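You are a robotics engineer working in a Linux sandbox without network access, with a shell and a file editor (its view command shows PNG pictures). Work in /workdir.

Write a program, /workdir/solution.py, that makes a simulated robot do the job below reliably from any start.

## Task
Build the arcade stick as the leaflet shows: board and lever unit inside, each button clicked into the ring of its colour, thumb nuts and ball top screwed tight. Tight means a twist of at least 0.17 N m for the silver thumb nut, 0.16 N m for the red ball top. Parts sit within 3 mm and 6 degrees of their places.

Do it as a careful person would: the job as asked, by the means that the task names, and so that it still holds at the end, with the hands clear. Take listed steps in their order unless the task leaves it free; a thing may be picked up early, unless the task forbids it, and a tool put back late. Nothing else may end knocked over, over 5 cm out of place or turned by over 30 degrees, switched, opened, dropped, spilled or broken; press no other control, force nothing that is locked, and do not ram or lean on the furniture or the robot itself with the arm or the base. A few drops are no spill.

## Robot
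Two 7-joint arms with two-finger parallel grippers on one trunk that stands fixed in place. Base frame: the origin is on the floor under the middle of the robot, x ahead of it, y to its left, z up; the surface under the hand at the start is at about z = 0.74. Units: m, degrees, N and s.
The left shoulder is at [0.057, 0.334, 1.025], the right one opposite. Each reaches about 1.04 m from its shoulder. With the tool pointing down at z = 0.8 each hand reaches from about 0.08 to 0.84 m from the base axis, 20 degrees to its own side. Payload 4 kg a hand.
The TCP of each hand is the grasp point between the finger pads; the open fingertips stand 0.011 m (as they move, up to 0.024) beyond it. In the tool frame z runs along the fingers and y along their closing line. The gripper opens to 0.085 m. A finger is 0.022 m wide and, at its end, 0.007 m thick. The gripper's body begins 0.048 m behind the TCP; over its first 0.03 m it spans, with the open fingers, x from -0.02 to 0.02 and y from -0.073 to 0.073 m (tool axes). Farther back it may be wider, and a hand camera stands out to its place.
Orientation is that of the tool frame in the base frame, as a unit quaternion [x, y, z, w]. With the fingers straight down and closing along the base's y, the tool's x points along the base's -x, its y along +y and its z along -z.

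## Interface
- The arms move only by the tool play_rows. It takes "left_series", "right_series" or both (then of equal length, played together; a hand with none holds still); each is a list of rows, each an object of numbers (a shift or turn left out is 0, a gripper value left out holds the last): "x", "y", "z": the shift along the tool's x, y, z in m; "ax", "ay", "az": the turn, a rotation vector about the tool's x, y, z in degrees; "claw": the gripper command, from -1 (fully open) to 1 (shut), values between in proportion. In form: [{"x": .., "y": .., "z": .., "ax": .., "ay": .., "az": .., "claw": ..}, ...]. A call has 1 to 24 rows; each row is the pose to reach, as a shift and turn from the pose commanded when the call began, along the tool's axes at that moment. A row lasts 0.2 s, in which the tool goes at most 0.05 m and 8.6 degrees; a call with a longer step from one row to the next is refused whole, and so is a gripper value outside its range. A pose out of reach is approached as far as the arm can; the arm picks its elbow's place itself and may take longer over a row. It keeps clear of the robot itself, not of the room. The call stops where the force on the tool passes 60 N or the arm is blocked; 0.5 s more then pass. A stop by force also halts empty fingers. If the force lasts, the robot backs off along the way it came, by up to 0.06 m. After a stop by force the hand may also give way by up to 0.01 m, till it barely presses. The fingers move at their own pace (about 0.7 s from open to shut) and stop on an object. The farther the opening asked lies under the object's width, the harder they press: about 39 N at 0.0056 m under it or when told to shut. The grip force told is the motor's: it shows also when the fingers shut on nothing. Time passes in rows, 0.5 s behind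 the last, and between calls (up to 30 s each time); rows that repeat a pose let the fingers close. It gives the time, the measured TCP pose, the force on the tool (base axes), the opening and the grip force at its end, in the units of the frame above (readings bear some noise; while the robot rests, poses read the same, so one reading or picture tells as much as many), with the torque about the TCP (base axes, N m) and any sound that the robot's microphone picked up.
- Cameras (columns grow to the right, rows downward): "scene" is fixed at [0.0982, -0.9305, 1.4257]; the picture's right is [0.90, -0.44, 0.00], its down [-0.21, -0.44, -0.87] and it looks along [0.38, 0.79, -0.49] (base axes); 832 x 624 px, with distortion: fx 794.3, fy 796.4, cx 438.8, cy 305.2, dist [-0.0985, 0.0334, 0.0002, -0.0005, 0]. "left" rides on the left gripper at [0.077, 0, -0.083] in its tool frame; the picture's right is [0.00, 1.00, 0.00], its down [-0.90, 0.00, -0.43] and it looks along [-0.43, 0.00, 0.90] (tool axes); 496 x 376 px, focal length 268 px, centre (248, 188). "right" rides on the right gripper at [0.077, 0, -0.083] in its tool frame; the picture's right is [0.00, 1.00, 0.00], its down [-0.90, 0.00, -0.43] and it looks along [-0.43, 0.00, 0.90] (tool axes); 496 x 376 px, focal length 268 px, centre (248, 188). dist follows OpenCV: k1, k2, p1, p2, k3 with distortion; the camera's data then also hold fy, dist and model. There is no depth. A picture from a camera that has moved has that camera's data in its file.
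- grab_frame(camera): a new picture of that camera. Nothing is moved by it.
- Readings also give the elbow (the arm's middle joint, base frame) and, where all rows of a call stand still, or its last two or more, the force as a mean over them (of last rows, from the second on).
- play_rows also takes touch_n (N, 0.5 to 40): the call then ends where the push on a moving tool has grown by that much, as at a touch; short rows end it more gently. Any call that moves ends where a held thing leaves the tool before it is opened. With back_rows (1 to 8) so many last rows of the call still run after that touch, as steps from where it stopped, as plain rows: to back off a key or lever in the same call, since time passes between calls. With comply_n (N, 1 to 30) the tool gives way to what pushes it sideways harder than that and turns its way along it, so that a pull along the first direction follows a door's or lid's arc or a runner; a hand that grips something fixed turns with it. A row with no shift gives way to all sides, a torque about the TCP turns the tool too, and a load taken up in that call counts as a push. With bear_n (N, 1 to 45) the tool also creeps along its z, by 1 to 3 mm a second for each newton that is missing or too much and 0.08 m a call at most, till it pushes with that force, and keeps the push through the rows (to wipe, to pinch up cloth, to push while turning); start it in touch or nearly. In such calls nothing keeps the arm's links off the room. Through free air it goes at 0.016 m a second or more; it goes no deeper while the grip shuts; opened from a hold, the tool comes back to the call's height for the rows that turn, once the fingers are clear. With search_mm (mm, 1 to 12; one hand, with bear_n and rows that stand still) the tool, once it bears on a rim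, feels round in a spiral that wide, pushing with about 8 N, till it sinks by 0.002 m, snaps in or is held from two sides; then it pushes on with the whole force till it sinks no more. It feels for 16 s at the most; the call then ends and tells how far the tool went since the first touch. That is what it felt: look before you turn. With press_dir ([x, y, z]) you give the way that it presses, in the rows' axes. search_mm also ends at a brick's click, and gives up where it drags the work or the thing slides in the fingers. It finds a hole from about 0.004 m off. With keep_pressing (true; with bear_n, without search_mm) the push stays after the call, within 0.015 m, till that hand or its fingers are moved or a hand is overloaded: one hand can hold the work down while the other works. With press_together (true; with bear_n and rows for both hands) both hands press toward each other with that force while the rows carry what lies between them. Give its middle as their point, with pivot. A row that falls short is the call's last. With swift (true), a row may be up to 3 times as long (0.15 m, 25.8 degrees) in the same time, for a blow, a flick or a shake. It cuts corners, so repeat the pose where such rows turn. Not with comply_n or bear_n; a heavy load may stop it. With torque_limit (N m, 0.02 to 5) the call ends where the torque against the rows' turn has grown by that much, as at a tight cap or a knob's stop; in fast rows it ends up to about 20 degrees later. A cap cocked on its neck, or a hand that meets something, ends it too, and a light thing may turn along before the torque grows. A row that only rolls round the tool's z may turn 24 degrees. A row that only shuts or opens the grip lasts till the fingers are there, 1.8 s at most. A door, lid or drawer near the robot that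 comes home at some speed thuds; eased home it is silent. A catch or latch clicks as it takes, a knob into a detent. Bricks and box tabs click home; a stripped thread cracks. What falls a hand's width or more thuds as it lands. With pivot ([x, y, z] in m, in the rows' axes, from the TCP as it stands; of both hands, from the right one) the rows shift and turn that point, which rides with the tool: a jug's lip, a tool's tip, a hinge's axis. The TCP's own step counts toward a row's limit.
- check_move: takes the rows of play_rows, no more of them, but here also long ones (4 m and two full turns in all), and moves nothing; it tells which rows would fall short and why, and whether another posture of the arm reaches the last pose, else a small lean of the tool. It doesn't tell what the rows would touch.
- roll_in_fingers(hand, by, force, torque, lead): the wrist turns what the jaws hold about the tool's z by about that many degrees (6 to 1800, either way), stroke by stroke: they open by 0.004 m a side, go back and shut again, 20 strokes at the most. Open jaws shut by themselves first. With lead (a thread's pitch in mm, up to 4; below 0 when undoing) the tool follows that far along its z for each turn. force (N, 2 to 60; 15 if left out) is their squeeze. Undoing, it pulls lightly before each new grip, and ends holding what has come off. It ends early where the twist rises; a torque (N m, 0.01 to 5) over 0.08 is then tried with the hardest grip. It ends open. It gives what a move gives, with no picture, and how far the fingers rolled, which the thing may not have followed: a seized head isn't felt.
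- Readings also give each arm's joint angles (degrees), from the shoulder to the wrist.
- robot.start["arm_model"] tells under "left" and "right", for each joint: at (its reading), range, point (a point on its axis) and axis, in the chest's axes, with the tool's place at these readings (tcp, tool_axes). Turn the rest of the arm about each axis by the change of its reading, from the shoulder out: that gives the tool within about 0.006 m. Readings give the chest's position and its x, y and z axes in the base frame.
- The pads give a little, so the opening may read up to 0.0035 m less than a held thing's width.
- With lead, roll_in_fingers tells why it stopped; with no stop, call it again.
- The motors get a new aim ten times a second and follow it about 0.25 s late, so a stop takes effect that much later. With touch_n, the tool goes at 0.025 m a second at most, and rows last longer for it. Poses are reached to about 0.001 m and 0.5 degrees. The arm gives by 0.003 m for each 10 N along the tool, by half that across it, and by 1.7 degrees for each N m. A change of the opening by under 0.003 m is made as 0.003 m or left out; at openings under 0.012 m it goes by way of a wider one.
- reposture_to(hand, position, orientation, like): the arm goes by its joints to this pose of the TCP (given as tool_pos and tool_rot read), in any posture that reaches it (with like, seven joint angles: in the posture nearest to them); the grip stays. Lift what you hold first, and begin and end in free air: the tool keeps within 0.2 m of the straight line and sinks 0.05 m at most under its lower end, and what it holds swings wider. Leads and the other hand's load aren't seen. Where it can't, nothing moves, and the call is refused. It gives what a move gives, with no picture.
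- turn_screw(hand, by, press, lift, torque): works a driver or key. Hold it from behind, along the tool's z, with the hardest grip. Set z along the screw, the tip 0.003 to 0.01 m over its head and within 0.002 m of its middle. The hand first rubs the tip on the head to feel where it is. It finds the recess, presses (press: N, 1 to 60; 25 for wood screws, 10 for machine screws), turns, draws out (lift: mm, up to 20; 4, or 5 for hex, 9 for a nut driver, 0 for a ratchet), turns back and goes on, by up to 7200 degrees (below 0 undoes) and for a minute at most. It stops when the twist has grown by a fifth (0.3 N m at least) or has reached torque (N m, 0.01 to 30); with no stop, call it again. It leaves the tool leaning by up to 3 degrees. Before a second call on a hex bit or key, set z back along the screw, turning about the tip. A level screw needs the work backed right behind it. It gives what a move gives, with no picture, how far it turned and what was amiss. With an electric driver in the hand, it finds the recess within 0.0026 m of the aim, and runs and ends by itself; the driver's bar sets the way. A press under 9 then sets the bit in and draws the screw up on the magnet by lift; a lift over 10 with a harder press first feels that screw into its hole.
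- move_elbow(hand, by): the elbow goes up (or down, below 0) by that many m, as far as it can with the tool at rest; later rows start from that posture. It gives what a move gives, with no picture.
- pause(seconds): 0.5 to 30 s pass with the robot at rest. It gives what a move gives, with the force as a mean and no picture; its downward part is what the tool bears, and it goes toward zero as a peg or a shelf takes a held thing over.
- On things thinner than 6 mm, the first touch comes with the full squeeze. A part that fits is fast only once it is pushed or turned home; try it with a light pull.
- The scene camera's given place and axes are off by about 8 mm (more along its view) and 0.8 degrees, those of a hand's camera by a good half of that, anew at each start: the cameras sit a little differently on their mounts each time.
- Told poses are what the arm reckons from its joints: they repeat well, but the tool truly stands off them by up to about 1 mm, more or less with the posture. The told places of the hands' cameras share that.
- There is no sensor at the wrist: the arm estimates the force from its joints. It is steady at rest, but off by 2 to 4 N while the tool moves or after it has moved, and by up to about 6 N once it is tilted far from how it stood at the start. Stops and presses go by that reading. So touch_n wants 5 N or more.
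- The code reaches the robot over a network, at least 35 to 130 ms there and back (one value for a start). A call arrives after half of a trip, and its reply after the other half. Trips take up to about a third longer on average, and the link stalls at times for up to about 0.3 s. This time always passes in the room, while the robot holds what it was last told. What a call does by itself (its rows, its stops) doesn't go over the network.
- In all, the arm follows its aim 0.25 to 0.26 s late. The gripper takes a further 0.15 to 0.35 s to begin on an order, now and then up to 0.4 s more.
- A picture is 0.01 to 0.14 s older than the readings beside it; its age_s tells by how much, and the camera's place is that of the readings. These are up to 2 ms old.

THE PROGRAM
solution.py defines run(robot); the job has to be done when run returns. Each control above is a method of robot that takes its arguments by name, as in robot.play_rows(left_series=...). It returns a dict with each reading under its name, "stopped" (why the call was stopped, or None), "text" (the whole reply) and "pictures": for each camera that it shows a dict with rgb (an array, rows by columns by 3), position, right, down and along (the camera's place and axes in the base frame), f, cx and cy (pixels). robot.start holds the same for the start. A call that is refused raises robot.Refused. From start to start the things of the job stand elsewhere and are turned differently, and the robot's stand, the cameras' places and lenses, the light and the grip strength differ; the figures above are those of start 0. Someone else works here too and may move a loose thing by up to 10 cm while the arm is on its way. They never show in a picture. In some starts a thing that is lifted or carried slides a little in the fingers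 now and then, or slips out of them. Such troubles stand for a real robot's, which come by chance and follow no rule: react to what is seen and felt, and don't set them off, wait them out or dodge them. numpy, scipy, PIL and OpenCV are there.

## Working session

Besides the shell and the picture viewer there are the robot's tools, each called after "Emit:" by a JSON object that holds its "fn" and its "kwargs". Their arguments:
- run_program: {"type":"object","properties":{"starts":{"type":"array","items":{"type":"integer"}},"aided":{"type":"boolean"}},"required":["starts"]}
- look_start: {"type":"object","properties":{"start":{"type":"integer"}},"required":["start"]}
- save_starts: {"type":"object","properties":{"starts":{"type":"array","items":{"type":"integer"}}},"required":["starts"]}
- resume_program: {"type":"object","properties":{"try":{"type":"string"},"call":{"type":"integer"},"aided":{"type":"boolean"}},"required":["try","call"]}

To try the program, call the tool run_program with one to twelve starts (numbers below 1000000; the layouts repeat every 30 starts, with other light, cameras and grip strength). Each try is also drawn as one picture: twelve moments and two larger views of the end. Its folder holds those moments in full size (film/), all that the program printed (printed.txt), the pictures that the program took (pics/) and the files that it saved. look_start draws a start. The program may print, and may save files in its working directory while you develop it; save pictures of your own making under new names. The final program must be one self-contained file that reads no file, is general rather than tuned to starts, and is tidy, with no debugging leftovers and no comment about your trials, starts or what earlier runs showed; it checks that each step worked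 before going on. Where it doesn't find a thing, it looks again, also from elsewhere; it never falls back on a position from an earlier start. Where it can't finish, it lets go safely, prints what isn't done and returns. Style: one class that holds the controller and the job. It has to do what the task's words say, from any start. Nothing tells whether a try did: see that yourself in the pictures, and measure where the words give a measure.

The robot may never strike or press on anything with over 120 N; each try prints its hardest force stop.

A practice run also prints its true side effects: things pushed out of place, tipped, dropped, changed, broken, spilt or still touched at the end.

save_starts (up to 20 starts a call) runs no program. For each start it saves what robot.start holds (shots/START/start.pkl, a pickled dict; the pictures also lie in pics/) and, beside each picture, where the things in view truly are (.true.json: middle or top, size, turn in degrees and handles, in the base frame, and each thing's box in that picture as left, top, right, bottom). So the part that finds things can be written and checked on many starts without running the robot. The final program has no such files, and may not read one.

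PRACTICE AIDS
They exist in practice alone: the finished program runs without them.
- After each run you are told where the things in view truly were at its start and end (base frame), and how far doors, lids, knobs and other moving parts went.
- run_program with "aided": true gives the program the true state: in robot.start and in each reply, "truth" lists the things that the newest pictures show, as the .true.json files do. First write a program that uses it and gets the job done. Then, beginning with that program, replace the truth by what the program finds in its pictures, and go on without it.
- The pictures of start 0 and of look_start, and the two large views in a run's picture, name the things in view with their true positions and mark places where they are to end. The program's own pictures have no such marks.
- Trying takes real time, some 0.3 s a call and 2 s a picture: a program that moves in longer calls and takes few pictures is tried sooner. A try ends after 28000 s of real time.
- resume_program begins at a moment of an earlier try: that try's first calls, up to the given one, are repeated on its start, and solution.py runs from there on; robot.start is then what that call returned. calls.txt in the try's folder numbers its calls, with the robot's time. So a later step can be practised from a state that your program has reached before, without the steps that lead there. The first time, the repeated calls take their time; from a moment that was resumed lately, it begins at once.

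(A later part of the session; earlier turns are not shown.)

Emit:
{"fn": "run_program", "kwargs": {"starts": [312,313,314,315,316,317,318,319,320,321,322,323]}}

```text
start 312: the program ran to its end; ended at 1231 s after 688 calls; force stops 0; side effects: none; picture: runs/053_start312/film.png
truly, at the start (base frame, m): arcade stick case middle [0.544, 0.221, 0.774], turned -86.0 degrees; encoder board middle [0.431, 0.428, 0.745], turned -97.0 degrees; lever unit middle [0.369, 0.636, 0.78], turned -169.0 degrees; top panel middle [0.549, 0.539, 0.764], turned -95.0 degrees; shaft cover middle [0.705, -0.127, 0.754], turned -140.0 degrees; dust washer middle [0.633, -0.009, 0.754], turned -72.0 degrees; silver thumb nut middle [0.334, 0.557, 0.746], turned -70.0 degrees; silver thumb nut middle [0.386, 0.119, 0.746], turned -79.0 degrees; silver thumb nut middle [0.359, -0.104, 0.746], turned 99.0 degrees; silver thumb nut middle [0.34, 0.216, 0.746], turned 144.0 degrees; red arcade button middle [0.499, -0.039, 0.755], turned -168.0 degrees; yellow arcade button middle [0.454, -0.287, 0.755], turned -98.0 degrees; green arcade button middle [0.391, -0.22, 0.755], turned -25.0 degrees; blue arcade button middle [0.639, -0.308, 0.755], turned -154.0 degrees; red arcade button middle [0.73, -0.227, 0.755], turned 139.0 degrees; yellow arcade button middle [0.491, -0.224, 0.755], turned -156.0 degrees
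truly, at the end (base frame, m): arcade stick case middle [0.545, 0.221, 0.774], turned -87.0 degrees; top panel middle [0.544, 0.221, 0.794], turned -87.0 degrees; shaft cover middle [0.532, 0.299, 0.806], turned -100.0 degrees; dust washer middle [0.532, 0.298, 0.798], turned -63.0 degrees; silver thumb nut middle [0.63, 0.103, 0.803], turned -97.0 degrees; silver thumb nut middle [0.474, 0.094, 0.803], turned -113.0 degrees; silver thumb nut middle [0.46, 0.339, 0.803], turned 13.0 degrees; silver thumb nut middle [0.615, 0.348, 0.803], turned 121.0 degrees; red arcade button middle [0.55, 0.229, 0.792], turned -136.0 degrees; yellow arcade button middle [0.527, 0.189, 0.792], turned 9.0 degrees; green arcade button middle [0.529, 0.15, 0.792], turned -72.0 degrees; blue arcade button middle [0.527, 0.111, 0.792], turned 54.0 degrees; red arcade button middle [0.511, 0.227, 0.792], turned 151.0 degrees; yellow arcade button middle [0.566, 0.191, 0.792], turned -115.0 degrees; green arcade button middle [0.568, 0.152, 0.792], turned -151.0 degrees; blue arcade button middle [0.566, 0.113, 0.792], turned 119.0 degrees
[684 1222s] The arcade stick is built.

start 313: the program ran to its end; ended at 1142 s after 659 calls; force stops 0; side effects: none; picture: runs/053_start313/film.png
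truly, at the start (base frame, m): arcade stick case middle [0.65, 0.181, 0.774], turned -86.0 degrees; encoder board middle [0.629, 0.688, 0.745], turned -24.0 degrees; lever unit middle [0.511, 0.484, 0.78], turned 0.0 degrees; top panel middle [0.671, 0.513, 0.764], turned -94.0 degrees; shaft cover middle [0.547, -0.256, 0.754], turned -128.0 degrees; dust washer middle [0.737, -0.039, 0.754], turned -82.0 degrees; silver thumb nut middle [0.497, 0.262, 0.746], turned 3.0 degrees; silver thumb nut middle [0.435, -0.055, 0.746], turned -117.0 degrees; silver thumb nut middle [0.463, 0.149, 0.746], turned 20.0 degrees; silver thumb nut middle [0.487, 0.074, 0.746], turned 74.0 degrees; red arcade button middle [0.698, -0.097, 0.755], turned 60.0 degrees; yellow arcade button middle [0.688, -0.203, 0.755], turned -119.0 degrees; green arcade button middle [0.545, -0.149, 0.755], turned 100.0 degrees; blue arcade button middle [0.599, -0.295, 0.755], turned -163.0 degrees; red arcade button middle [0.435, 0.347, 0.755], turned 143.0 degrees; yellow arcade button middle [0.468, -0.3, 0.755], turned -7.0 degrees
truly, at the end (base frame, m): arcade stick case middle [0.615, 0.193, 0.774], turned -86.0 degrees; top panel middle [0.614, 0.193, 0.794], turned -86.0 degrees; shaft cover middle [0.601, 0.27, 0.806], turned -108.0 degrees; dust washer middle [0.602, 0.271, 0.798], turned -58.0 degrees; silver thumb nut middle [0.684, 0.321, 0.803], turned -68.0 degrees; silver thumb nut middle [0.528, 0.31, 0.803], turned 138.0 degrees; silver thumb nut middle [0.701, 0.075, 0.803], turned 16.0 degrees; silver thumb nut middle [0.545, 0.065, 0.803], turned 46.0 degrees; red arcade button middle [0.58, 0.199, 0.792], turned 84.0 degrees; yellow arcade button middle [0.597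, 0.161, 0.792], turned -28.0 degrees; green arcade button middle [0.6, 0.122, 0.792], turned -154.0 degrees; blue arcade button middle [0.598, 0.083, 0.792], turned -89.0 degrees; red arcade button middle [0.619, 0.202, 0.792], turned 129.0 degrees; yellow arcade button middle [0.636, 0.164, 0.792], turned -3.0 degrees; green arcade button middle [0.638, 0.125, 0.792], turned 62.0 degrees; blue arcade button middle [0.637, 0.086, 0.792], turned 33.0 degrees
[655 1134s] The arcade stick is built.

start 314: the program ran to its end; ended at 1335 s after 749 calls; force stops 0; side effects: none; picture: runs/053_start314/film.png
truly, at the start (base frame, m): arcade stick case middle [0.629, 0.122, 0.774], turned -93.0 degrees; encoder board middle [0.611, 0.322, 0.745], turned -162.0 degrees; lever unit middle [0.488, 0.565, 0.78], turned -9.0 degrees; top panel middle [0.663, 0.465, 0.764], turned -88.0 degrees; shaft cover middle [0.522, -0.342, 0.754], turned -6.0 degrees; dust washer middle [0.726, -0.08, 0.754], turned -100.0 degrees; silver thumb nut middle [0.461, 0.319, 0.746], turned -61.0 degrees; silver thumb nut middle [0.439, -0.02, 0.746], turned 14.0 degrees; silver thumb nut middle [0.496, 0.384, 0.746], turned -160.0 degrees; silver thumb nut middle [0.48, 0.16, 0.746], turned 165.0 degrees; red arcade button middle [0.428, -0.134, 0.755], turned -100.0 degrees; yellow arcade button middle [0.519, -0.156, 0.755], turned -78.0 degrees; green arcade button middle [0.495, -0.296, 0.755], turned 18.0 degrees; blue arcade button middle [0.614, -0.342, 0.755], turned 45.0 degrees; red arcade button middle [0.454, 0.046, 0.755], turned -25.0 degrees; yellow arcade button middle [0.629, -0.205, 0.755], turned 36.0 degrees
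truly, at the end (base frame, m): arcade stick case middle [0.599, 0.137, 0.774], turned -93.0 degrees; top panel middle [0.598, 0.138, 0.794], turned -93.0 degrees; shaft cover middle [0.595, 0.216, 0.806], turned 12.0 degrees; dust washer middle [0.595, 0.216, 0.798], turned -80.0 degrees; silver thumb nut middle [0.683, 0.256, 0.803], turned -99.0 degrees; silver thumb nut middle [0.527, 0.264, 0.803], turned -108.0 degrees; silver thumb nut middle [0.514, 0.019, 0.803], turned 116.0 degrees; silver thumb nut middle [0.67, 0.01, 0.803], turned -43.0 degrees; red arcade button middle [0.566, 0.148, 0.792], turned -73.0 degrees; yellow arcade button middle [0.616, 0.106, 0.792], turned -14.0 degrees; green arcade button middle [0.614, 0.067, 0.792], turned 107.0 degrees; blue arcade button middle [0.569, 0.031, 0.792], turned -160.0 degrees; red arcade button middle [0.604, 0.146, 0.792], turned -6.0 degrees; yellow arcade button middle [0.577, 0.108, 0.792], turned 116.0 degrees; green arcade button middle [0.575, 0.069, 0.792], turned -149.0 degrees; blue arcade button middle [0.608, 0.028, 0.792], turned 130.0 degrees
[745 1327s] The arcade stick is built.

start 315: the program ran to its end; ended at 1172 s after 644 calls; force stops 0; side effects: none; picture: runs/053_start315/film.png
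truly, at the start (base frame, m): arcade stick case middle [0.584, 0.264, 0.774], turned 92.0 degrees; encoder board middle [0.379, 0.525, 0.745], turned 7.0 degrees; lever unit middle [0.365, 0.65, 0.78], turned 31.0 degrees; top panel middle [0.537, 0.581, 0.764], turned -84.0 degrees; shaft cover middle [0.475, -0.017, 0.754], turned -18.0 degrees; dust washer middle [0.53, 0.017, 0.754], turned -92.0 degrees; silver thumb nut middle [0.377, 0.447, 0.746], turned 101.0 degrees; silver thumb nut middle [0.434, 0.338, 0.746], turned 79.0 degrees; silver thumb nut middle [0.394, 0.089, 0.746], turned -164.0 degrees; silver thumb nut middle [0.367, 0.23, 0.746], turned -155.0 degrees; red arcade button middle [0.733, 0.003, 0.755], turned -173.0 degrees; yellow arcade button middle [0.444, 0.111, 0.755], turned -25.0 degrees; green arcade button middle [0.599, -0.007, 0.755], turned -54.0 degrees; blue arcade button middle [0.445, -0.134, 0.755], turned 44.0 degrees; red arcade button middle [0.386, 0.297, 0.755], turned -151.0 degrees; yellow arcade button middle [0.408, 0.171, 0.755], turned 157.0 degrees
truly, at the end (base frame, m): arcade stick case middle [0.584, 0.264, 0.774], turned 93.0 degrees; top panel middle [0.584, 0.263, 0.794], turned 93.0 degrees; shaft cover middle [0.596, 0.186, 0.806], turned 37.0 degrees; dust washer middle [0.596, 0.186, 0.798], turned -69.0 degrees; silver thumb nut middle [0.5, 0.383, 0.803], turned -92.0 degrees; silver thumb nut middle [0.656, 0.391, 0.803], turned -25.0 degrees; silver thumb nut middle [0.668, 0.145, 0.803], turned -133.0 degrees; silver thumb nut middle [0.513, 0.137, 0.803], turned 147.0 degrees; red arcade button middle [0.617, 0.257, 0.792], turned -149.0 degrees; yellow arcade button middle [0.601,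 0.295, 0.792], turned -29.0 degrees; green arcade button middle [0.56, 0.332, 0.792], turned -32.0 degrees; blue arcade button middle [0.601, 0.374, 0.792], turned 79.0 degrees; red arcade button middle [0.579, 0.255, 0.792], turned -160.0 degrees; yellow arcade button middle [0.562, 0.293, 0.792], turned -108.0 degrees; green arcade button middle [0.599, 0.334, 0.792], turned 19.0 degrees; blue arcade button middle [0.562, 0.371, 0.792], turned 24.0 degrees
[32 70s] Trying again: the board is not where it was.
[640 1163s] The arcade stick is built.

start 316: the program ran to its end; ended at 1162 s after 666 calls; force stops 0; side effects: none; picture: runs/053_start316/film.png
truly, at the start (base frame, m): arcade stick case middle [0.62, 0.207, 0.774], turned -88.0 degrees; encoder board middle [0.398, 0.437, 0.745], turned 75.0 degrees; lever unit middle [0.37, 0.603, 0.78], turned -3.0 degrees; top panel middle [0.607, 0.513, 0.764], turned -85.0 degrees; shaft cover middle [0.686, -0.115, 0.754], turned -148.0 degrees; dust washer middle [0.711, 0.007, 0.754], turned -89.0 degrees; silver thumb nut middle [0.457, 0.304, 0.746], turned -151.0 degrees; silver thumb nut middle [0.506, -0.058, 0.746], turned -60.0 degrees; silver thumb nut middle [0.373, 0.256, 0.746], turned -103.0 degrees; silver thumb nut middle [0.468, 0.457, 0.746], turned -179.0 degrees; red arcade button middle [0.438, 0.112, 0.755], turned 27.0 degrees; yellow arcade button middle [0.445, 0.016, 0.755], turned 1.0 degrees; green arcade button middle [0.651, -0.198, 0.755], turned -166.0 degrees; blue arcade button middle [0.598, -0.26, 0.755], turned 9.0 degrees; red arcade button middle [0.408, 0.188, 0.755], turned -42.0 degrees; yellow arcade button middle [0.633, -0.117,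 0.755], turned -71.0 degrees
truly, at the end (base frame, m): arcade stick case middle [0.62, 0.207, 0.774], turned -88.0 degrees; top panel middle [0.621, 0.206, 0.794], turned -88.0 degrees; shaft cover middle [0.61, 0.285, 0.806], turned -148.0 degrees; dust washer middle [0.61, 0.285, 0.798], turned -68.0 degrees; silver thumb nut middle [0.702, 0.086, 0.803], turned 45.0 degrees; silver thumb nut middle [0.539, 0.327, 0.803], turned 177.0 degrees; silver thumb nut middle [0.695, 0.332, 0.803], turned 179.0 degrees; silver thumb nut middle [0.546, 0.081, 0.803], turned 85.0 degrees; red arcade button middle [0.588, 0.213, 0.792], turned 61.0 degrees; yellow arcade button middle [0.642, 0.176, 0.792], turned 63.0 degrees; green arcade button middle [0.604, 0.136, 0.792], turned -92.0 degrees; blue arcade button middle [0.601, 0.097, 0.792], turned 57.0 degrees; red arcade button middle [0.627, 0.214, 0.792], turned -29.0 degrees; yellow arcade button middle [0.603, 0.175, 0.792], turned 13.0 degrees; green arcade button middle [0.643, 0.137, 0.792], turned 87.0 degrees; blue arcade button middle [0.64, 0.098, 0.792], turned 125.0 degrees
[55 101s] Trying again: the lever is not where it was.
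[662 1153s] The arcade stick is built.

start 317: the program ran to its end; ended at 1226 s after 684 calls; force stops 0; side effects: none; picture: runs/053_start317/film.png
truly, at the start (base frame, m): arcade stick case middle [0.583, 0.151, 0.774], turned -87.0 degrees; encoder board middle [0.452, 0.333, 0.745], turned 11.0 degrees; lever unit middle [0.395, 0.44, 0.78], turned -166.0 degrees; top panel middle [0.579, 0.457, 0.764], turned -84.0 degrees; shaft cover middle [0.639, -0.154, 0.754], turned 25.0 degrees; dust washer middle [0.653, -0.073, 0.754], turned -95.0 degrees; silver thumb nut middle [0.472, -0.037, 0.746], turned 22.0 degrees; silver thumb nut middle [0.429, 0.187, 0.746], turned 138.0 degrees; silver thumb nut middle [0.447, -0.142, 0.746], turned 36.0 degrees; silver thumb nut middle [0.617, -0.238, 0.746], turned 106.0 degrees; red arcade button middle [0.419, 0.08, 0.755], turned 157.0 degrees; yellow arcade button middle [0.588, -0.178, 0.755], turned -87.0 degrees; green arcade button middle [0.486, -0.321, 0.755], turned -126.0 degrees; blue arcade button middle [0.698, -0.361, 0.755], turned 119.0 degrees; red arcade button middle [0.355, 0.224, 0.755], turned 81.0 degrees; yellow arcade button middle [0.721, -0.204, 0.755], turned -168.0 degrees
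truly, at the end (base frame, m): arcade stick case middle [0.583, 0.151, 0.774], turned -87.0 degrees; top panel middle [0.584, 0.151, 0.794], turned -87.0 degrees; shaft cover middle [0.57, 0.228, 0.806], turned 59.0 degrees; dust washer middle [0.571, 0.228, 0.798], turned -74.0 degrees; silver thumb nut middle [0.668, 0.032, 0.803], turned -97.0 degrees; silver thumb nut middle [0.653, 0.278, 0.803], turned 121.0 degrees; silver thumb nut middle [0.512, 0.023, 0.803], turned 70.0 degrees; silver thumb nut middle [0.498, 0.269, 0.803], turned 128.0 degrees; red arcade button middle [0.55, 0.157, 0.792], turned 162.0 degrees; yellow arcade button middle [0.605, 0.121, 0.792], turned -70.0 degrees; green arcade button middle [0.569, 0.08, 0.792], turned -112.0 degrees; blue arcade button middle [0.567, 0.041, 0.792], turned -27.0 degrees; red arcade button middle [0.589, 0.159, 0.792], turned 84.0 degrees; yellow arcade button middle [0.566, 0.119, 0.792], turned -44.0 degrees; green arcade button middle [0.608, 0.082, 0.792], turned -144.0 degrees; blue arcade button middle [0.606, 0.043, 0.792], turned 54.0 degrees
[483 881s] Trying again: the yellow button is not where it was.
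[680 1218s] The arcade stick is built.

start 318: the program ran to its end; ended at 1131 s after 616 calls; force stops 0; side effects: none; picture: runs/053_start318/film.png
truly, at the start (base frame, m): arcade stick case middle [0.569, 0.323, 0.774], turned -88.0 degrees; encoder board middle [0.411, 0.652, 0.745], turned 175.0 degrees; lever unit middle [0.383, 0.746, 0.78], turned -157.0 degrees; top panel middle [0.588, 0.63, 0.764], turned -88.0 degrees; shaft cover middle [0.431, -0.135, 0.754], turned 48.0 degrees; dust washer middle [0.713, 0.123, 0.754], turned -64.0 degrees; silver thumb nut middle [0.385, 0.406, 0.746], turned 63.0 degrees; silver thumb nut middle [0.411, 0.488, 0.746], turned 129.0 degrees; silver thumb nut middle [0.571, 0.107, 0.746], turned -148.0 degrees; silver thumb nut middle [0.459, 0.057, 0.746], turned 31.0 degrees; red arcade button middle [0.423, 0.211, 0.755], turned -12.0 degrees; yellow arcade button middle [0.694, -0.013, 0.755], turned 99.0 degrees; green arcade button middle [0.637, -0.021, 0.755], turned 100.0 degrees; blue arcade button middle [0.518, -0.103, 0.755], turned -161.0 degrees; red arcade button middle [0.436, 0.149, 0.755], turned -102.0 degrees; yellow arcade button middle [0.679, -0.09, 0.755], turned -87.0 degrees
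truly, at the end (base frame, m): arcade stick case middle [0.57, 0.323, 0.774], turned -88.0 degrees; top panel middle [0.57, 0.323, 0.794], turned -88.0 degrees; shaft cover middle [0.56, 0.4, 0.806], turned 65.0 degrees; dust washer middle [0.56, 0.401, 0.798], turned -43.0 degrees; silver thumb nut middle [0.644, 0.448, 0.803], turned 21.0 degrees; silver thumb nut middle [0.652, 0.202, 0.803], turned 153.0 degrees; silver thumb nut middle [0.488, 0.443, 0.803], turned 80.0 degrees; silver thumb nut middle [0.496, 0.197, 0.803], turned 0.0 degrees; red arcade button middle [0.576, 0.331, 0.792], turned 12.0 degrees; yellow arcade button middle [0.591, 0.293, 0.792], turned 69.0 degrees; green arcade button middle [0.554, 0.253, 0.792], turned 131.0 degrees; blue arcade button middle [0.551, 0.213, 0.792], turned -127.0 degrees; red arcade button middle [0.537, 0.33, 0.792], turned -118.0 degrees; yellow arcade button middle [0.552, 0.292, 0.792], turned -27.0 degrees; green arcade button middle [0.593, 0.254, 0.792], turned 121.0 degrees; blue arcade button middle [0.59, 0.215, 0.792], turned 104.0 degrees
[612 1121s] The arcade stick is built.

start 319: the program ran to its end; ended at 1174 s after 671 calls; force stops 0; side effects: none; picture: runs/053_start319/film.png
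truly, at the start (base frame, m): arcade stick case middle [0.59, 0.113, 0.774], turned -88.0 degrees; encoder board middle [0.436, 0.323, 0.745], turned 167.0 degrees; lever unit middle [0.438, 0.451, 0.78], turned 117.0 degrees; top panel middle [0.622, 0.473, 0.764], turned -88.0 degrees; shaft cover middle [0.733, 0.111, 0.754], turned -122.0 degrees; dust washer middle [0.644, -0.083, 0.754], turned -83.0 degrees; silver thumb nut middle [0.393, 0.117, 0.746], turned -39.0 degrees; silver thumb nut middle [0.446, 0.103, 0.746], turned -95.0 degrees; silver thumb nut middle [0.451, 0.248, 0.746], turned 32.0 degrees; silver thumb nut middle [0.445, 0.189, 0.746], turned -54.0 degrees; red arcade button middle [0.75, -0.239, 0.755], turned 82.0 degrees; yellow arcade button middle [0.482, -0.345, 0.755], turned -84.0 degrees; green arcade button middle [0.617, -0.273, 0.755], turned -102.0 degrees; blue arcade button middle [0.565, -0.137, 0.755], turned 8.0 degrees; red arcade button middle [0.575, -0.08, 0.755], turned 171.0 degrees; yellow arcade button middle [0.483, -0.131, 0.755], turned -4.0 degrees
truly, at the end (base frame, m): arcade stick case middle [0.58, 0.118, 0.774], turned -88.0 degrees; top panel middle [0.58, 0.118, 0.794], turned -88.0 degrees; shaft cover middle [0.57, 0.196, 0.806], turned -136.0 degrees; dust washer middle [0.57, 0.196, 0.798], turned -60.0 degrees; silver thumb nut middle [0.662, -0.003, 0.803], turned 5.0 degrees; silver thumb nut middle [0.499, 0.238, 0.803], turned -133.0 degrees; silver thumb nut middle [0.655, 0.243, 0.803], turned -53.0 degrees; silver thumb nut middle [0.506, -0.008, 0.803], turned -105.0 degrees; red arcade button middle [0.546, 0.125, 0.792], turned 130.0 degrees; yellow arcade button middle [0.562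, 0.087, 0.792], turned 37.0 degrees; green arcade button middle [0.563, 0.048, 0.792], turned -25.0 degrees; blue arcade button middle [0.599, 0.01, 0.792], turned 39.0 degrees; red arcade button middle [0.585, 0.127, 0.792], turned -166.0 degrees; yellow arcade button middle [0.601, 0.088, 0.792], turned -95.0 degrees; green arcade button middle [0.602, 0.049, 0.792], turned 134.0 degrees; blue arcade button middle [0.56, 0.009, 0.792], turned -102.0 degrees
[667 1166s] The arcade stick is built.

start 320: the program ran to its end; ended at 1179 s after 672 calls; force stops 0; side effects: none; picture: runs/053_start320/film.png
truly, at the start (base frame, m): arcade stick case middle [0.559, 0.182, 0.774], turned -81.0 degrees; encoder board middle [0.426, 0.375, 0.745], turned 39.0 degrees; lever unit middle [0.383, 0.523, 0.78], turned -29.0 degrees; top panel middle [0.575, 0.511, 0.764], turned -82.0 degrees; shaft cover middle [0.762, 0.03, 0.754], turned 46.0 degrees; dust washer middle [0.587, -0.01, 0.754], turned -64.0 degrees; silver thumb nut middle [0.394, 0.144, 0.746], turned 85.0 degrees; silver thumb nut middle [0.707, 0.158, 0.746], turned 118.0 degrees; silver thumb nut middle [0.52, -0.037, 0.746], turned -23.0 degrees; silver thumb nut middle [0.396, 0.284, 0.746], turned -132.0 degrees; red arcade button middle [0.497, -0.219, 0.755], turned 61.0 degrees; yellow arcade button middle [0.389, 0.21, 0.755], turned 99.0 degrees; green arcade button middle [0.68, -0.126, 0.755], turned -141.0 degrees; blue arcade button middle [0.406, 0.056, 0.755], turned -124.0 degrees; red arcade button middle [0.477, -0.146, 0.755], turned 5.0 degrees; yellow arcade button middle [0.544, -0.303, 0.755], turned -178.0 degrees
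truly, at the end (base frame, m): arcade stick case middle [0.558, 0.182, 0.774], turned -80.0 degrees; top panel middle [0.558, 0.181, 0.794], turned -80.0 degrees; shaft cover middle [0.537, 0.258, 0.806], turned 59.0 degrees; dust washer middle [0.537, 0.258, 0.798], turned -44.0 degrees; silver thumb nut middle [0.656, 0.074, 0.803], turned 95.0 degrees; silver thumb nut middle [0.461, 0.29, 0.803], turned 81.0 degrees; silver thumb nut middle [0.502, 0.048, 0.803], turned 16.0 degrees; silver thumb nut middle [0.614, 0.316, 0.803], turned 163.0 degrees; red arcade button middle [0.524, 0.184, 0.792], turned 78.0 degrees; yellow arcade button middle [0.583, 0.154, 0.792], turned 94.0 degrees; green arcade button middle [0.589, 0.116, 0.792], turned -141.0 degrees; blue arcade button middle [0.592, 0.077, 0.792], turned -5.0 degrees; red arcade button middle [0.562, 0.19, 0.792], turned 33.0 degrees; yellow arcade button middle [0.544, 0.148, 0.792], turned -96.0 degrees; green arcade button middle [0.551, 0.109, 0.792], turned 69.0 degrees; blue arcade button middle [0.553, 0.07, 0.792], turned -83.0 degrees
[212 413s] Trying again: the nut is not where it was.
[668 1170s] The arcade stick is built.

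start 321: the program ran to its end; ended at 1070 s after 589 calls; force stops 0; side effects: none; picture: runs/053_start321/film.png
truly, at the start (base frame, m): arcade stick case middle [0.526, 0.257, 0.774], turned -83.0 degrees; encoder board middle [0.376, 0.471, 0.745], turned 177.0 degrees; lever unit middle [0.345, 0.625, 0.78], turned -25.0 degrees; top panel middle [0.532, 0.562, 0.764], turned -79.0 degrees; shaft cover middle [0.606, -0.21, 0.754], turned -128.0 degrees; dust washer middle [0.543, -0.012, 0.754], turned -114.0 degrees; silver thumb nut middle [0.364, 0.286, 0.746], turned 103.0 degrees; silver thumb nut middle [0.348, 0.163, 0.746], turned 90.0 degrees; silver thumb nut middle [0.613, 0.075, 0.746], turned -23.0 degrees; silver thumb nut middle [0.355, 0.218, 0.746], turned -173.0 degrees; red arcade button middle [0.369, 0.037, 0.755], turned -83.0 degrees; yellow arcade button middle [0.466, -0.106, 0.755], turned 1.0 degrees; green arcade button middle [0.498, 0.068, 0.755], turned -8.0 degrees; blue arcade button middle [0.426, 0.027, 0.755], turned -175.0 degrees; red arcade button middle [0.443, -0.286, 0.755], turned -41.0 degrees; yellow arcade button middle [0.504, -0.202, 0.755], turned 93.0 degrees
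truly, at the end (base frame, m): arcade stick case middle [0.526, 0.257, 0.774], turned -83.0 degrees; lever unit middle [0.509, 0.334, 0.79], turned -83.0 degrees; top panel middle [0.526, 0.258, 0.794], turned -83.0 degrees; shaft cover middle [0.606, -0.21, 0.754], turned -128.0 degrees; dust washer middle [0.543, -0.012, 0.754], turned -114.0 degrees; silver thumb nut middle [0.589, 0.388, 0.803], turned 51.0 degrees; silver thumb nut middle [0.463, 0.126, 0.803], turned 61.0 degrees; silver thumb nut middle [0.434, 0.37, 0.803], turned -170.0 degrees; silver thumb nut middle [0.618, 0.144, 0.803], turned 176.0 degrees; red arcade button middle [0.531, 0.267, 0.792], turned -46.0 degrees; yellow arcade button middle [0.55, 0.23, 0.792], turned 48.0 degrees; green arcade button middle [0.554, 0.191, 0.792], turned 9.0 degrees; blue arcade button middle [0.555, 0.152, 0.792], turned -158.0 degrees; red arcade button middle [0.492, 0.262, 0.792], turned 8.0 degrees; yellow arcade button middle [0.511, 0.225, 0.792], turned 120.0 degrees; green arcade button middle [0.515, 0.186, 0.792], turned 48.0 degrees
[517 918s] Trying again: there is no room to take the blue button.
[525 936s] Trying again: there is no room to take the blue button.
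[533 953s] Trying again: there is no room to take the blue button.
[540 965s] Trying again: there is no room to take the blue button.
[548 985s] Trying again: there is no room to take the blue button.
[556 1003s] Trying again: there is no room to take the blue button.
[563 1015s] Trying again: there is no room to take the blue button.
[571 1033s] Trying again: there is no room to take the blue button.
[579 1052s] Trying again: there is no room to take the blue button.
[586 1064s] Trying again: there is no room to take the blue button.
[586 1064s] Stopped: the trouble does not pass. Not done: blue button, cover, washer, ball.

start 322: the program ran to its end; ended at 1238 s after 687 calls; force stops 0; side effects: none; picture: runs/053_start322/film.png
truly, at the start (base frame, m): arcade stick case middle [0.676, 0.164, 0.774], turned -88.0 degrees; encoder board middle [0.659, 0.379, 0.745], turned 14.0 degrees; lever unit middle [0.533, 0.638, 0.78], turned -154.0 degrees; top panel middle [0.723, 0.501, 0.764], turned -92.0 degrees; shaft cover middle [0.48, 0.08, 0.754], turned -117.0 degrees; dust washer middle [0.717, -0.03, 0.754], turned -96.0 degrees; silver thumb nut middle [0.514, 0.387, 0.746], turned 128.0 degrees; silver thumb nut middle [0.416, 0.044, 0.746], turned 124.0 degrees; silver thumb nut middle [0.499, 0.151, 0.746], turned 133.0 degrees; silver thumb nut middle [0.485, 0.218, 0.746], turned 99.0 degrees; red arcade button middle [0.413, -0.241, 0.755], turned -7.0 degrees; yellow arcade button middle [0.557, -0.268, 0.755], turned 143.0 degrees; green arcade button middle [0.51, -0.041, 0.755], turned 39.0 degrees; blue arcade button middle [0.43, -0.138, 0.755], turned -148.0 degrees; red arcade button middle [0.563, -0.116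, 0.755], turned 122.0 degrees; yellow arcade button middle [0.573, -0.021, 0.755], turned 1.0 degrees
truly, at the end (base frame, m): arcade stick case middle [0.637, 0.178, 0.774], turned -88.0 degrees; top panel middle [0.636, 0.179, 0.794], turned -88.0 degrees; shaft cover middle [0.626, 0.256, 0.806], turned -108.0 degrees; dust washer middle [0.626, 0.257, 0.798], turned -72.0 degrees; silver thumb nut middle [0.564, 0.052, 0.803], turned 150.0 degrees; silver thumb nut middle [0.72, 0.059, 0.803], turned 16.0 degrees; silver thumb nut middle [0.554, 0.298, 0.803], turned 78.0 degrees; silver thumb nut middle [0.71, 0.305, 0.803], turned 63.0 degrees; red arcade button middle [0.642, 0.187, 0.792], turned 35.0 degrees; yellow arcade button middle [0.619, 0.147, 0.792], turned -134.0 degrees; green arcade button middle [0.62, 0.109, 0.792], turned 60.0 degrees; blue arcade button middle [0.657, 0.071, 0.792], turned -119.0 degrees; red arcade button middle [0.603, 0.186, 0.792], turned 104.0 degrees; yellow arcade button middle [0.658, 0.149, 0.792], turned 86.0 degrees; green arcade button middle [0.659, 0.11, 0.792], turned -114.0 degrees; blue arcade button middle [0.618, 0.069, 0.792], turned -57.0 degrees
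[684 1231s] The arcade stick is built.

start 323: the program ran to its end; ended at 1500 s after 806 calls; force stops 0; side effects: none; picture: runs/053_start323/film.png
truly, at the start (base frame, m): arcade stick case middle [0.614, 0.142, 0.774], turned 89.0 degrees; encoder board middle [0.489, 0.443, 0.745], turned -149.0 degrees; lever unit middle [0.502, 0.579, 0.78], turned -95.0 degrees; top panel middle [0.674, 0.48, 0.764], turned -99.0 degrees; shaft cover middle [0.727, -0.17, 0.754], turned 104.0 degrees; dust washer middle [0.679, -0.065, 0.754], turned -90.0 degrees; silver thumb nut middle [0.572, -0.043, 0.746], turned 32.0 degrees; silver thumb nut middle [0.761, 0.081, 0.746], turned -16.0 degrees; silver thumb nut middle [0.713, -0.121, 0.746], turned -26.0 degrees; silver thumb nut middle [0.478, -0.14, 0.746], turned -40.0 degrees; red arcade button middle [0.809, -0.179, 0.755], turned -110.0 degrees; yellow arcade button middle [0.647, -0.155, 0.755], turned 132.0 degrees; green arcade button middle [0.774, -0.043, 0.755], turned 50.0 degrees; blue arcade button middle [0.465, -0.063, 0.755], turned 18.0 degrees; red arcade button middle [0.582, -0.371, 0.755], turned -52.0 degrees; yellow arcade button middle [0.439, -0.319, 0.755], turned 159.0 degrees
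truly, at the end (base frame, m): arcade stick case middle [0.601, 0.147, 0.774], turned 89.0 degrees; lever unit middle [0.608, 0.069, 0.79], turned -91.0 degrees; top panel middle [0.601, 0.148, 0.794], turned 89.0 degrees; shaft cover middle [0.727, -0.17, 0.754], turned 104.0 degrees; dust washer middle [0.679, -0.065, 0.754], turned -90.0 degrees; silver thumb nut middle [0.526, 0.271, 0.803], turned 19.0 degrees; silver thumb nut middle [0.682, 0.269, 0.803], turned -139.0 degrees; silver thumb nut middle [0.677, 0.023, 0.803], turned -78.0 degrees; silver thumb nut middle [0.521, 0.026, 0.803], turned -72.0 degrees; red arcade button middle [0.634, 0.139, 0.792], turned -18.0 degrees; yellow arcade button middle [0.62, 0.179, 0.792], turned 48.0 degrees; green arcade button middle [1.095, -0.079, 0.756], turned 92.0 degrees; blue arcade button middle [0.587, 0.257, 0.792], turned 28.0 degrees; red arcade button middle [0.595, 0.14, 0.792], turned 0.0 degrees; yellow arcade button middle [0.581, 0.179, 0.792], turned -166.0 degrees; green arcade button middle [0.582, 0.218, 0.792], turned -99.0 degrees
[168 294s] Trying again: the nut is not where it was.
[246 458s] Trying again: the nut is not where it was.
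[574 1056s] Trying again: what seemed a red button is a ball.
[648 1168s] Trying again: the green button slipped out of the fingers.
[701 1277s] Trying again: the green button is not where it was.
[748 1377s] Trying again: there is no room to take the green button.
[757 1394s] Trying again: there is no room to take the green button.
[765 1414s] Trying again: there is no room to take the green button.
[773 1432s] Trying again: there is no room to take the green button.
[780 1444s] Trying again: there is no room to take the green button.
[788 1462s] Trying again: there is no room to take the green button.
[796 1482s] Trying again: there is no room to take the green button.
[803 1494s] Trying again: there is no room to take the green button.
[803 1494s] Stopped: the trouble does not pass. Not done: green button, blue button, cover, washer, ball.
```

```bash
cd /workdir && cat dev/tail.py; W=220 ./lg 053_321 500 535; grep -n -i "blue" runs/053_start321/log.txt | head -40 | cut -c1-220
```

```text
# ---- dev tail
import sys as _sys, pickle as _pickle, time as _time, os as _os, traceback as _tb
np.set_printoptions(linewidth=200,suppress=True,precision=2)
class _Proxy:
    def __init__(s,r,n=0): s._r=r; s.n=n; s.start=r.start; s.Refused=r.Refused
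    def __getattr__(s,k):
        f=getattr(s._r,k)
        def g(**kw):
            s.n+=1
            try: return f(**kw)
            except Exception as e: _log('EXC',k,repr(e)); raise
        return g
_B=None; _LOG=None
def _log(*a): print(f"{_B.robot.n} {_B.readings['time']:.0f}s",*a,file=_LOG,flush=True)
def _stack():
    f=_sys._getframe(2); out=[]
    while f and f.f_code.co_name not in('persist','build','run'):
        if f.f_code.co_name not in('follow','play','<genexpr>','do_step'): out.append(f.f_code.co_name)
        f=f.f_back
    return '/'.join(out[::-1])
_fit_edges=fit_edges
def fit_edges(views,shape,pose,*a,**k):
    r=_fit_edges(views,shape,pose,*a,**k); st=_stack()
    if 'find_' not in st: _log('  FIT',st,'d',origin(r.pose)-origin(pose),'r',turn_of(r.pose@inv(pose)),'at',origin(r.pose),f'yaw {yaw_of(r.pose):.2f} n {r.seen} sup {r.support:.2f}',*(('mount',origin(r.mount),turn_of(r.mount)) if origin(r.mount).any() else ()))
    return r
_print=print
def print(*a,**k):
    if 'file' not in k: _log('PRINT',*a); _print(f"[{_B.robot.n} {_B.readings['time']:.0f}s]",*a)
    else: _print(*a,**k)
class Dev(Builder):
    def play(s,steps,opening=None,**o):
        goal=s.aim@frame(steps[-1][:3],turn(steps[-1][3:]))
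        try: return super().play(steps,opening,**o)
        finally:
            t=s.tool(); heard=[l for l in s.readings['text'].split('\n') if 'heard' in l]
            _log(s.hand[0],_stack(),len(steps),np.round(origin(t),1),f'y{yaw_of(t):.0f} l{180-tilt_of(t):.0f} e',np.round(origin(t)-origin(goal),1),'F',s.reading('force'),'Tz',s.reading('ft_torque')[2],f"w{s.opening():.1f} g{s.reading('gripper_force'):.0f} J{s.reading('joint angles')[6]:.0f}",*heard,*([(t['yaw'],t['centre'][2]) for t in s.readings.get('truth') or [] if ('nut' in t['name'] or 'ball' in t['name']) and norm(np.array(t['centre'][:2])*1000-s.tool()[:2,3])<5] if 'screw' in _stack() else []),*(['STOP',s.readings['stopped']] if s.readings['stopped'] else []))
    def wanted(s,kind): return super().wanted(kind) if STEPS is None else sum(x[0]==kind for x in _ALL)-sum(t.kind==kind and t.fitted for t in s.things)
    def look(s):
        v=super().look(); n=s.robot.n
        _pickle.dump(dict(png=cv2.imencode('.png',v.rgb)[1],view={k:x for k,x in vars(v).items() if k not in('rgb','image','masks','clear')},state=s.state(False),stack=_stack(),truth=s.readings.get('truth')),open(f'v/{n:04d}.pkl','wb'))
        return v
    def state(s,full=True):
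        d={k:v for k,v in vars(s).items() if k not in('robot','readings','things','held','table_top')}
        d['things']=[{k:v for k,v in vars(t).items() if k!='shape'} for t in s.things]
        d['held']=s.held and {**vars(s.held),'part':[t is s.held.part for t in s.things].index(True)}
        if full: d['table_top']=s.table_top; d['readings']={k:v for k,v in s.readings.items() if k!='pictures'}
        return d
    def restore(s,d):
        vars(s).update(d); s.things=[SimpleNamespace(**t,shape=MODELS[t['kind']]) for t in d['things']]
        if d['held']: s.held=SimpleNamespace(**{**d['held'],'part':s.things[d['held']['part']]})
    def do_step(s,*step):
        k=_ALL.index(step); _log('STEP',k,*step,f'real {_time.time()-_T0:.0f}'); _pickle.dump((s.robot.n,s.state()),open(f'step{k}.pkl','wb'))
        super().do_step(*step)
        if step[0] in ('nut','cover','washer','ball'): s.travel(raised(s.aim,10),FULL_OPENING); s.look()
_ALL=list(LEAFLET); _T0=_time.time(); STEPS=None; RESUME=None
def run(robot):
    global _B,_LOG
    _LOG=open('log.txt','w'); _os.makedirs('v',exist_ok=True)
    if STEPS is not None: LEAFLET[:]=[_ALL[k] for k in STEPS]
    if RESUME:
        n,d=_pickle.load(open(f'/workdir/runs/{RESUME[0]}/step{RESUME[1]}.pkl','rb'))
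        _B=Dev.__new__(Dev); _B.robot=_Proxy(robot,n); _B.restore(d); _B.readings.update(robot.start); _B.aim=_B.tool(); Dev.get_bearings=lambda s:None; LEAFLET[:]=[x for x in LEAFLET if _ALL.index(x)>=RESUME[1]]
    else: _B=Dev(_Proxy(robot))
    try: _B.build()
    except Exception: _log(_tb.format_exc()); _print(_tb.format_exc()[-500:])
    _log('END',f'real {_time.time()-_T0:.0f}')
501 898s l take/travel 5 [586.6 -106.7 813.7] y140 l0 e [-0.6 -0.1 -0.4] F [-3. -1.9 -0.8] Tz 0.01 w47.6 g0 J14
502 898s FIT take/confirm d [0.17 -0.38 0.] at [587.34 -106.98 740.] yaw -0.00 n 76 sup 0.80
503 899s l take/move 1 [587.2 -107. 806.4] y140 l0 e [-0.1 -0. -0.7] F [-0.3 -2.9 -0.7] Tz -0.06 w47.6 g0 J14
504 901s l take/move 6 [587.2 -106.9 778.3] y140 l0 e [-0.1 0.1 -0.8] F [-1.5 -2.5 -1.] Tz 0.03 w47.6 g0 J14
505 903s l take/close_on/fing 1 [587.3 -106.9 778.6] y140 l0 e [-0. 0.1 -0.5] F [-1.4 -2.4 -0.6] Tz 0.02 w32.8 g38 J14
506 903s FIT take/measure_hold d [-0.12 -0.2 0.] at [0.04 -0.19 38.6] yaw 140.12 n 66 sup 0.88
507 904s l insert/travel/rise/move 4 [587.1 -106.8 877.2] y140 l0 e [-0.2 0.2 -0.6] F [-0.2 -1.9 -0.8] Tz -0.02 w32.8 g39 J11
508 907s l insert/travel 10 [516.3 186.4 877.8] y147 l0 e [0.3 0.3 -0.] F [0.3 -2.6 -1.6] Tz 0.08 w32.8 g39 J42
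509 907s FIT insert/check_hold/measure_hold d [-0.05 0.07 0.] at [-0.01 -0.11 38.6] yaw 140.12 n 66 sup 0.97
509 907s FIT insert/confirm d [0.05 -0.13 -0.03] r [0. 0. 0.02] at [526.76 257.83 792.21] yaw -83.27 n 457 sup 0.99
510 908s l ease/move 1 [516.7 186.9 850.7] y147 l0 e [0.6 0.9 -0.1] F [-1.1 -2.3 -0.2] Tz -0.14 w32.8 g39 J43
511 910s l ease/move 4 [515.8 186. 834.6] y147 l0 e [-0.3 0. -0.2] F [-1.3 -0.1 -1.3] Tz -0.1 w32.8 g38 J44
512 911s l ease/move 3 [516.5 186. 828.9] y147 l0 e [0.4 0. 0.1] F [1.1 -0.7 -0.7] Tz 0.06 w32.8 g39 J44
513 912s l let_go/fing 1 [516.5 186. 828.9] y147 l0 e [0.4 0. 0.1] F [1.1 -0.7 -0.6] Tz 0.06 w42.3 g0 J44
514 913s l let_go/rise/move 2 [516.3 186. 868.8] y147 l0 e [0.2 0. -0.] F [-0.5 -3. -1.7] Tz -0.11 w42.3 g0 J42
515 914s l click_in/travel 4 [515.9 186.9 835.3] y147 l0 e [-0.2 0.8 0.] F [-0.9 -4.3 -1.4] Tz -0.05 w0.0 g25 J44
516 917s l click_in 8 [516. 186.9 831.] y147 l0 e [-0. 0.6 -4.3] F [-10.6 1.7 35.5] Tz 0.0 w0.0 g29 J44 heard: snap
517 918s l click_in/move 1 [516.3 185.9 837.4] y147 l1 e [0.2 -0.2 -17.9] F [-0.4 -1.6 -2.2] Tz 0.05 w0.0 g25 J42
517 918s STEP 16 blue button panel (109, -23, -15.0) real 1479
517 918s PRINT Trying again: there is no room to take the blue button.
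518 919s l look_around/look_from/travel/rise/move 4 [516.2 186.1 940.4] y147 l1 e [-0.1 0.2 0.4] F [-1.4 -2.9 0.] Tz -0.05 w0.0 g25 J37
519 922s l look_around/look_from/travel 13 [516.6 185.7 940.2] y62 l0 e [0.3 -0.2 0.2] F [-0.6 -1.2 0.3] Tz 0.02 w85.1 g0 J112
521 926s l look_around/look_from/travel 15 [516.2 185.8 940.4] y162 l0 e [-0.1 -0.1 0.4] F [-0.8 -0.7 0.] Tz -0.12 w85.1 g0 J25
523 930s l look_around/look_from/travel 15 [516.1 185.8 940.] y-98 l0 e [-0.2 -0.1 0.] F [-2.3 -2.1 -1.2] Tz 0.04 w85.1 g0 J-61
525 936s l travel 20 [516.2 186. 940.2] y121 l0 e [-0. 0.1 0.2] F [-0.2 -2.4 0.6] Tz 0.03 w85.1 g0 J60
525 936s PRINT Trying again: there is no room to take the blue button.
526 938s l look_around/look_from/travel 10 [515.9 185.6 940.1] y63 l0 e [-0.3 -0.4 0.1] F [-0.4 -1.6 -2.3] Tz -0.03 w85.1 g0 J111
528 942s l look_around/look_from/travel 15 [516.2 185.9 940.1] y162 l0 e [0. -0.1 0.1] F [-1.4 -1.7 -0.8] Tz 0.05 w85.1 g0 J24
530 946s l look_around/look_from/travel 15 [516. 186.2 940.5] y-98 l0 e [-0.2 0.2 0.5] F [0.1 -1. 0.1] Tz 0.01 w85.1 g0 J-61
532 952s l travel 21 [516.5 185.6 940.6] y97 l0 e [0.4 -0.5 0.5] F [-0.3 -1.1 0.1] Tz -0.08 w85.1 g0 J80
533 953s l travel 2 [516.5 185.8 940.5] y97 l0 e [0.4 -0.3 0.4] F [-1.2 -1.6 -0.8] Tz -0.09 w85.1 g0 J80
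533 953s PRINT Trying again: there is no room to take the blue button.
534 955s l look_around/look_from/travel 7 [516.5 186. 939.8] y62 l0 e [0. 0.2 -0.2] F [-0.9 -2.5 -1.1] Tz -0.17 w85.1 g0 J111
439:437 809s STEP 12 blue button panel (109, 16, -15.0) real 1349
523:517 918s STEP 16 blue button panel (109, -23, -15.0) real 1479
524:517 918s PRINT Trying again: there is no room to take the blue button.
530:525 936s PRINT Trying again: there is no room to take the blue button.
536:533 953s PRINT Trying again: there is no room to take the blue button.
541:540 965s PRINT Trying again: there is no room to take the blue button.
547:548 985s PRINT Trying again: there is no room to take the blue button.
553:556 1003s PRINT Trying again: there is no room to take the blue button.
558:563 1015s PRINT Trying again: there is no room to take the blue button.
564:571 1033s PRINT Trying again: there is no room to take the blue button.
570:579 1052s PRINT Trying again: there is no room to take the blue button.
575:586 1064s PRINT Trying again: there is no room to take the blue button.
576:586 1064s PRINT Stopped: the trouble does not pass. Not done: blue button, cover, washer, ball.
```

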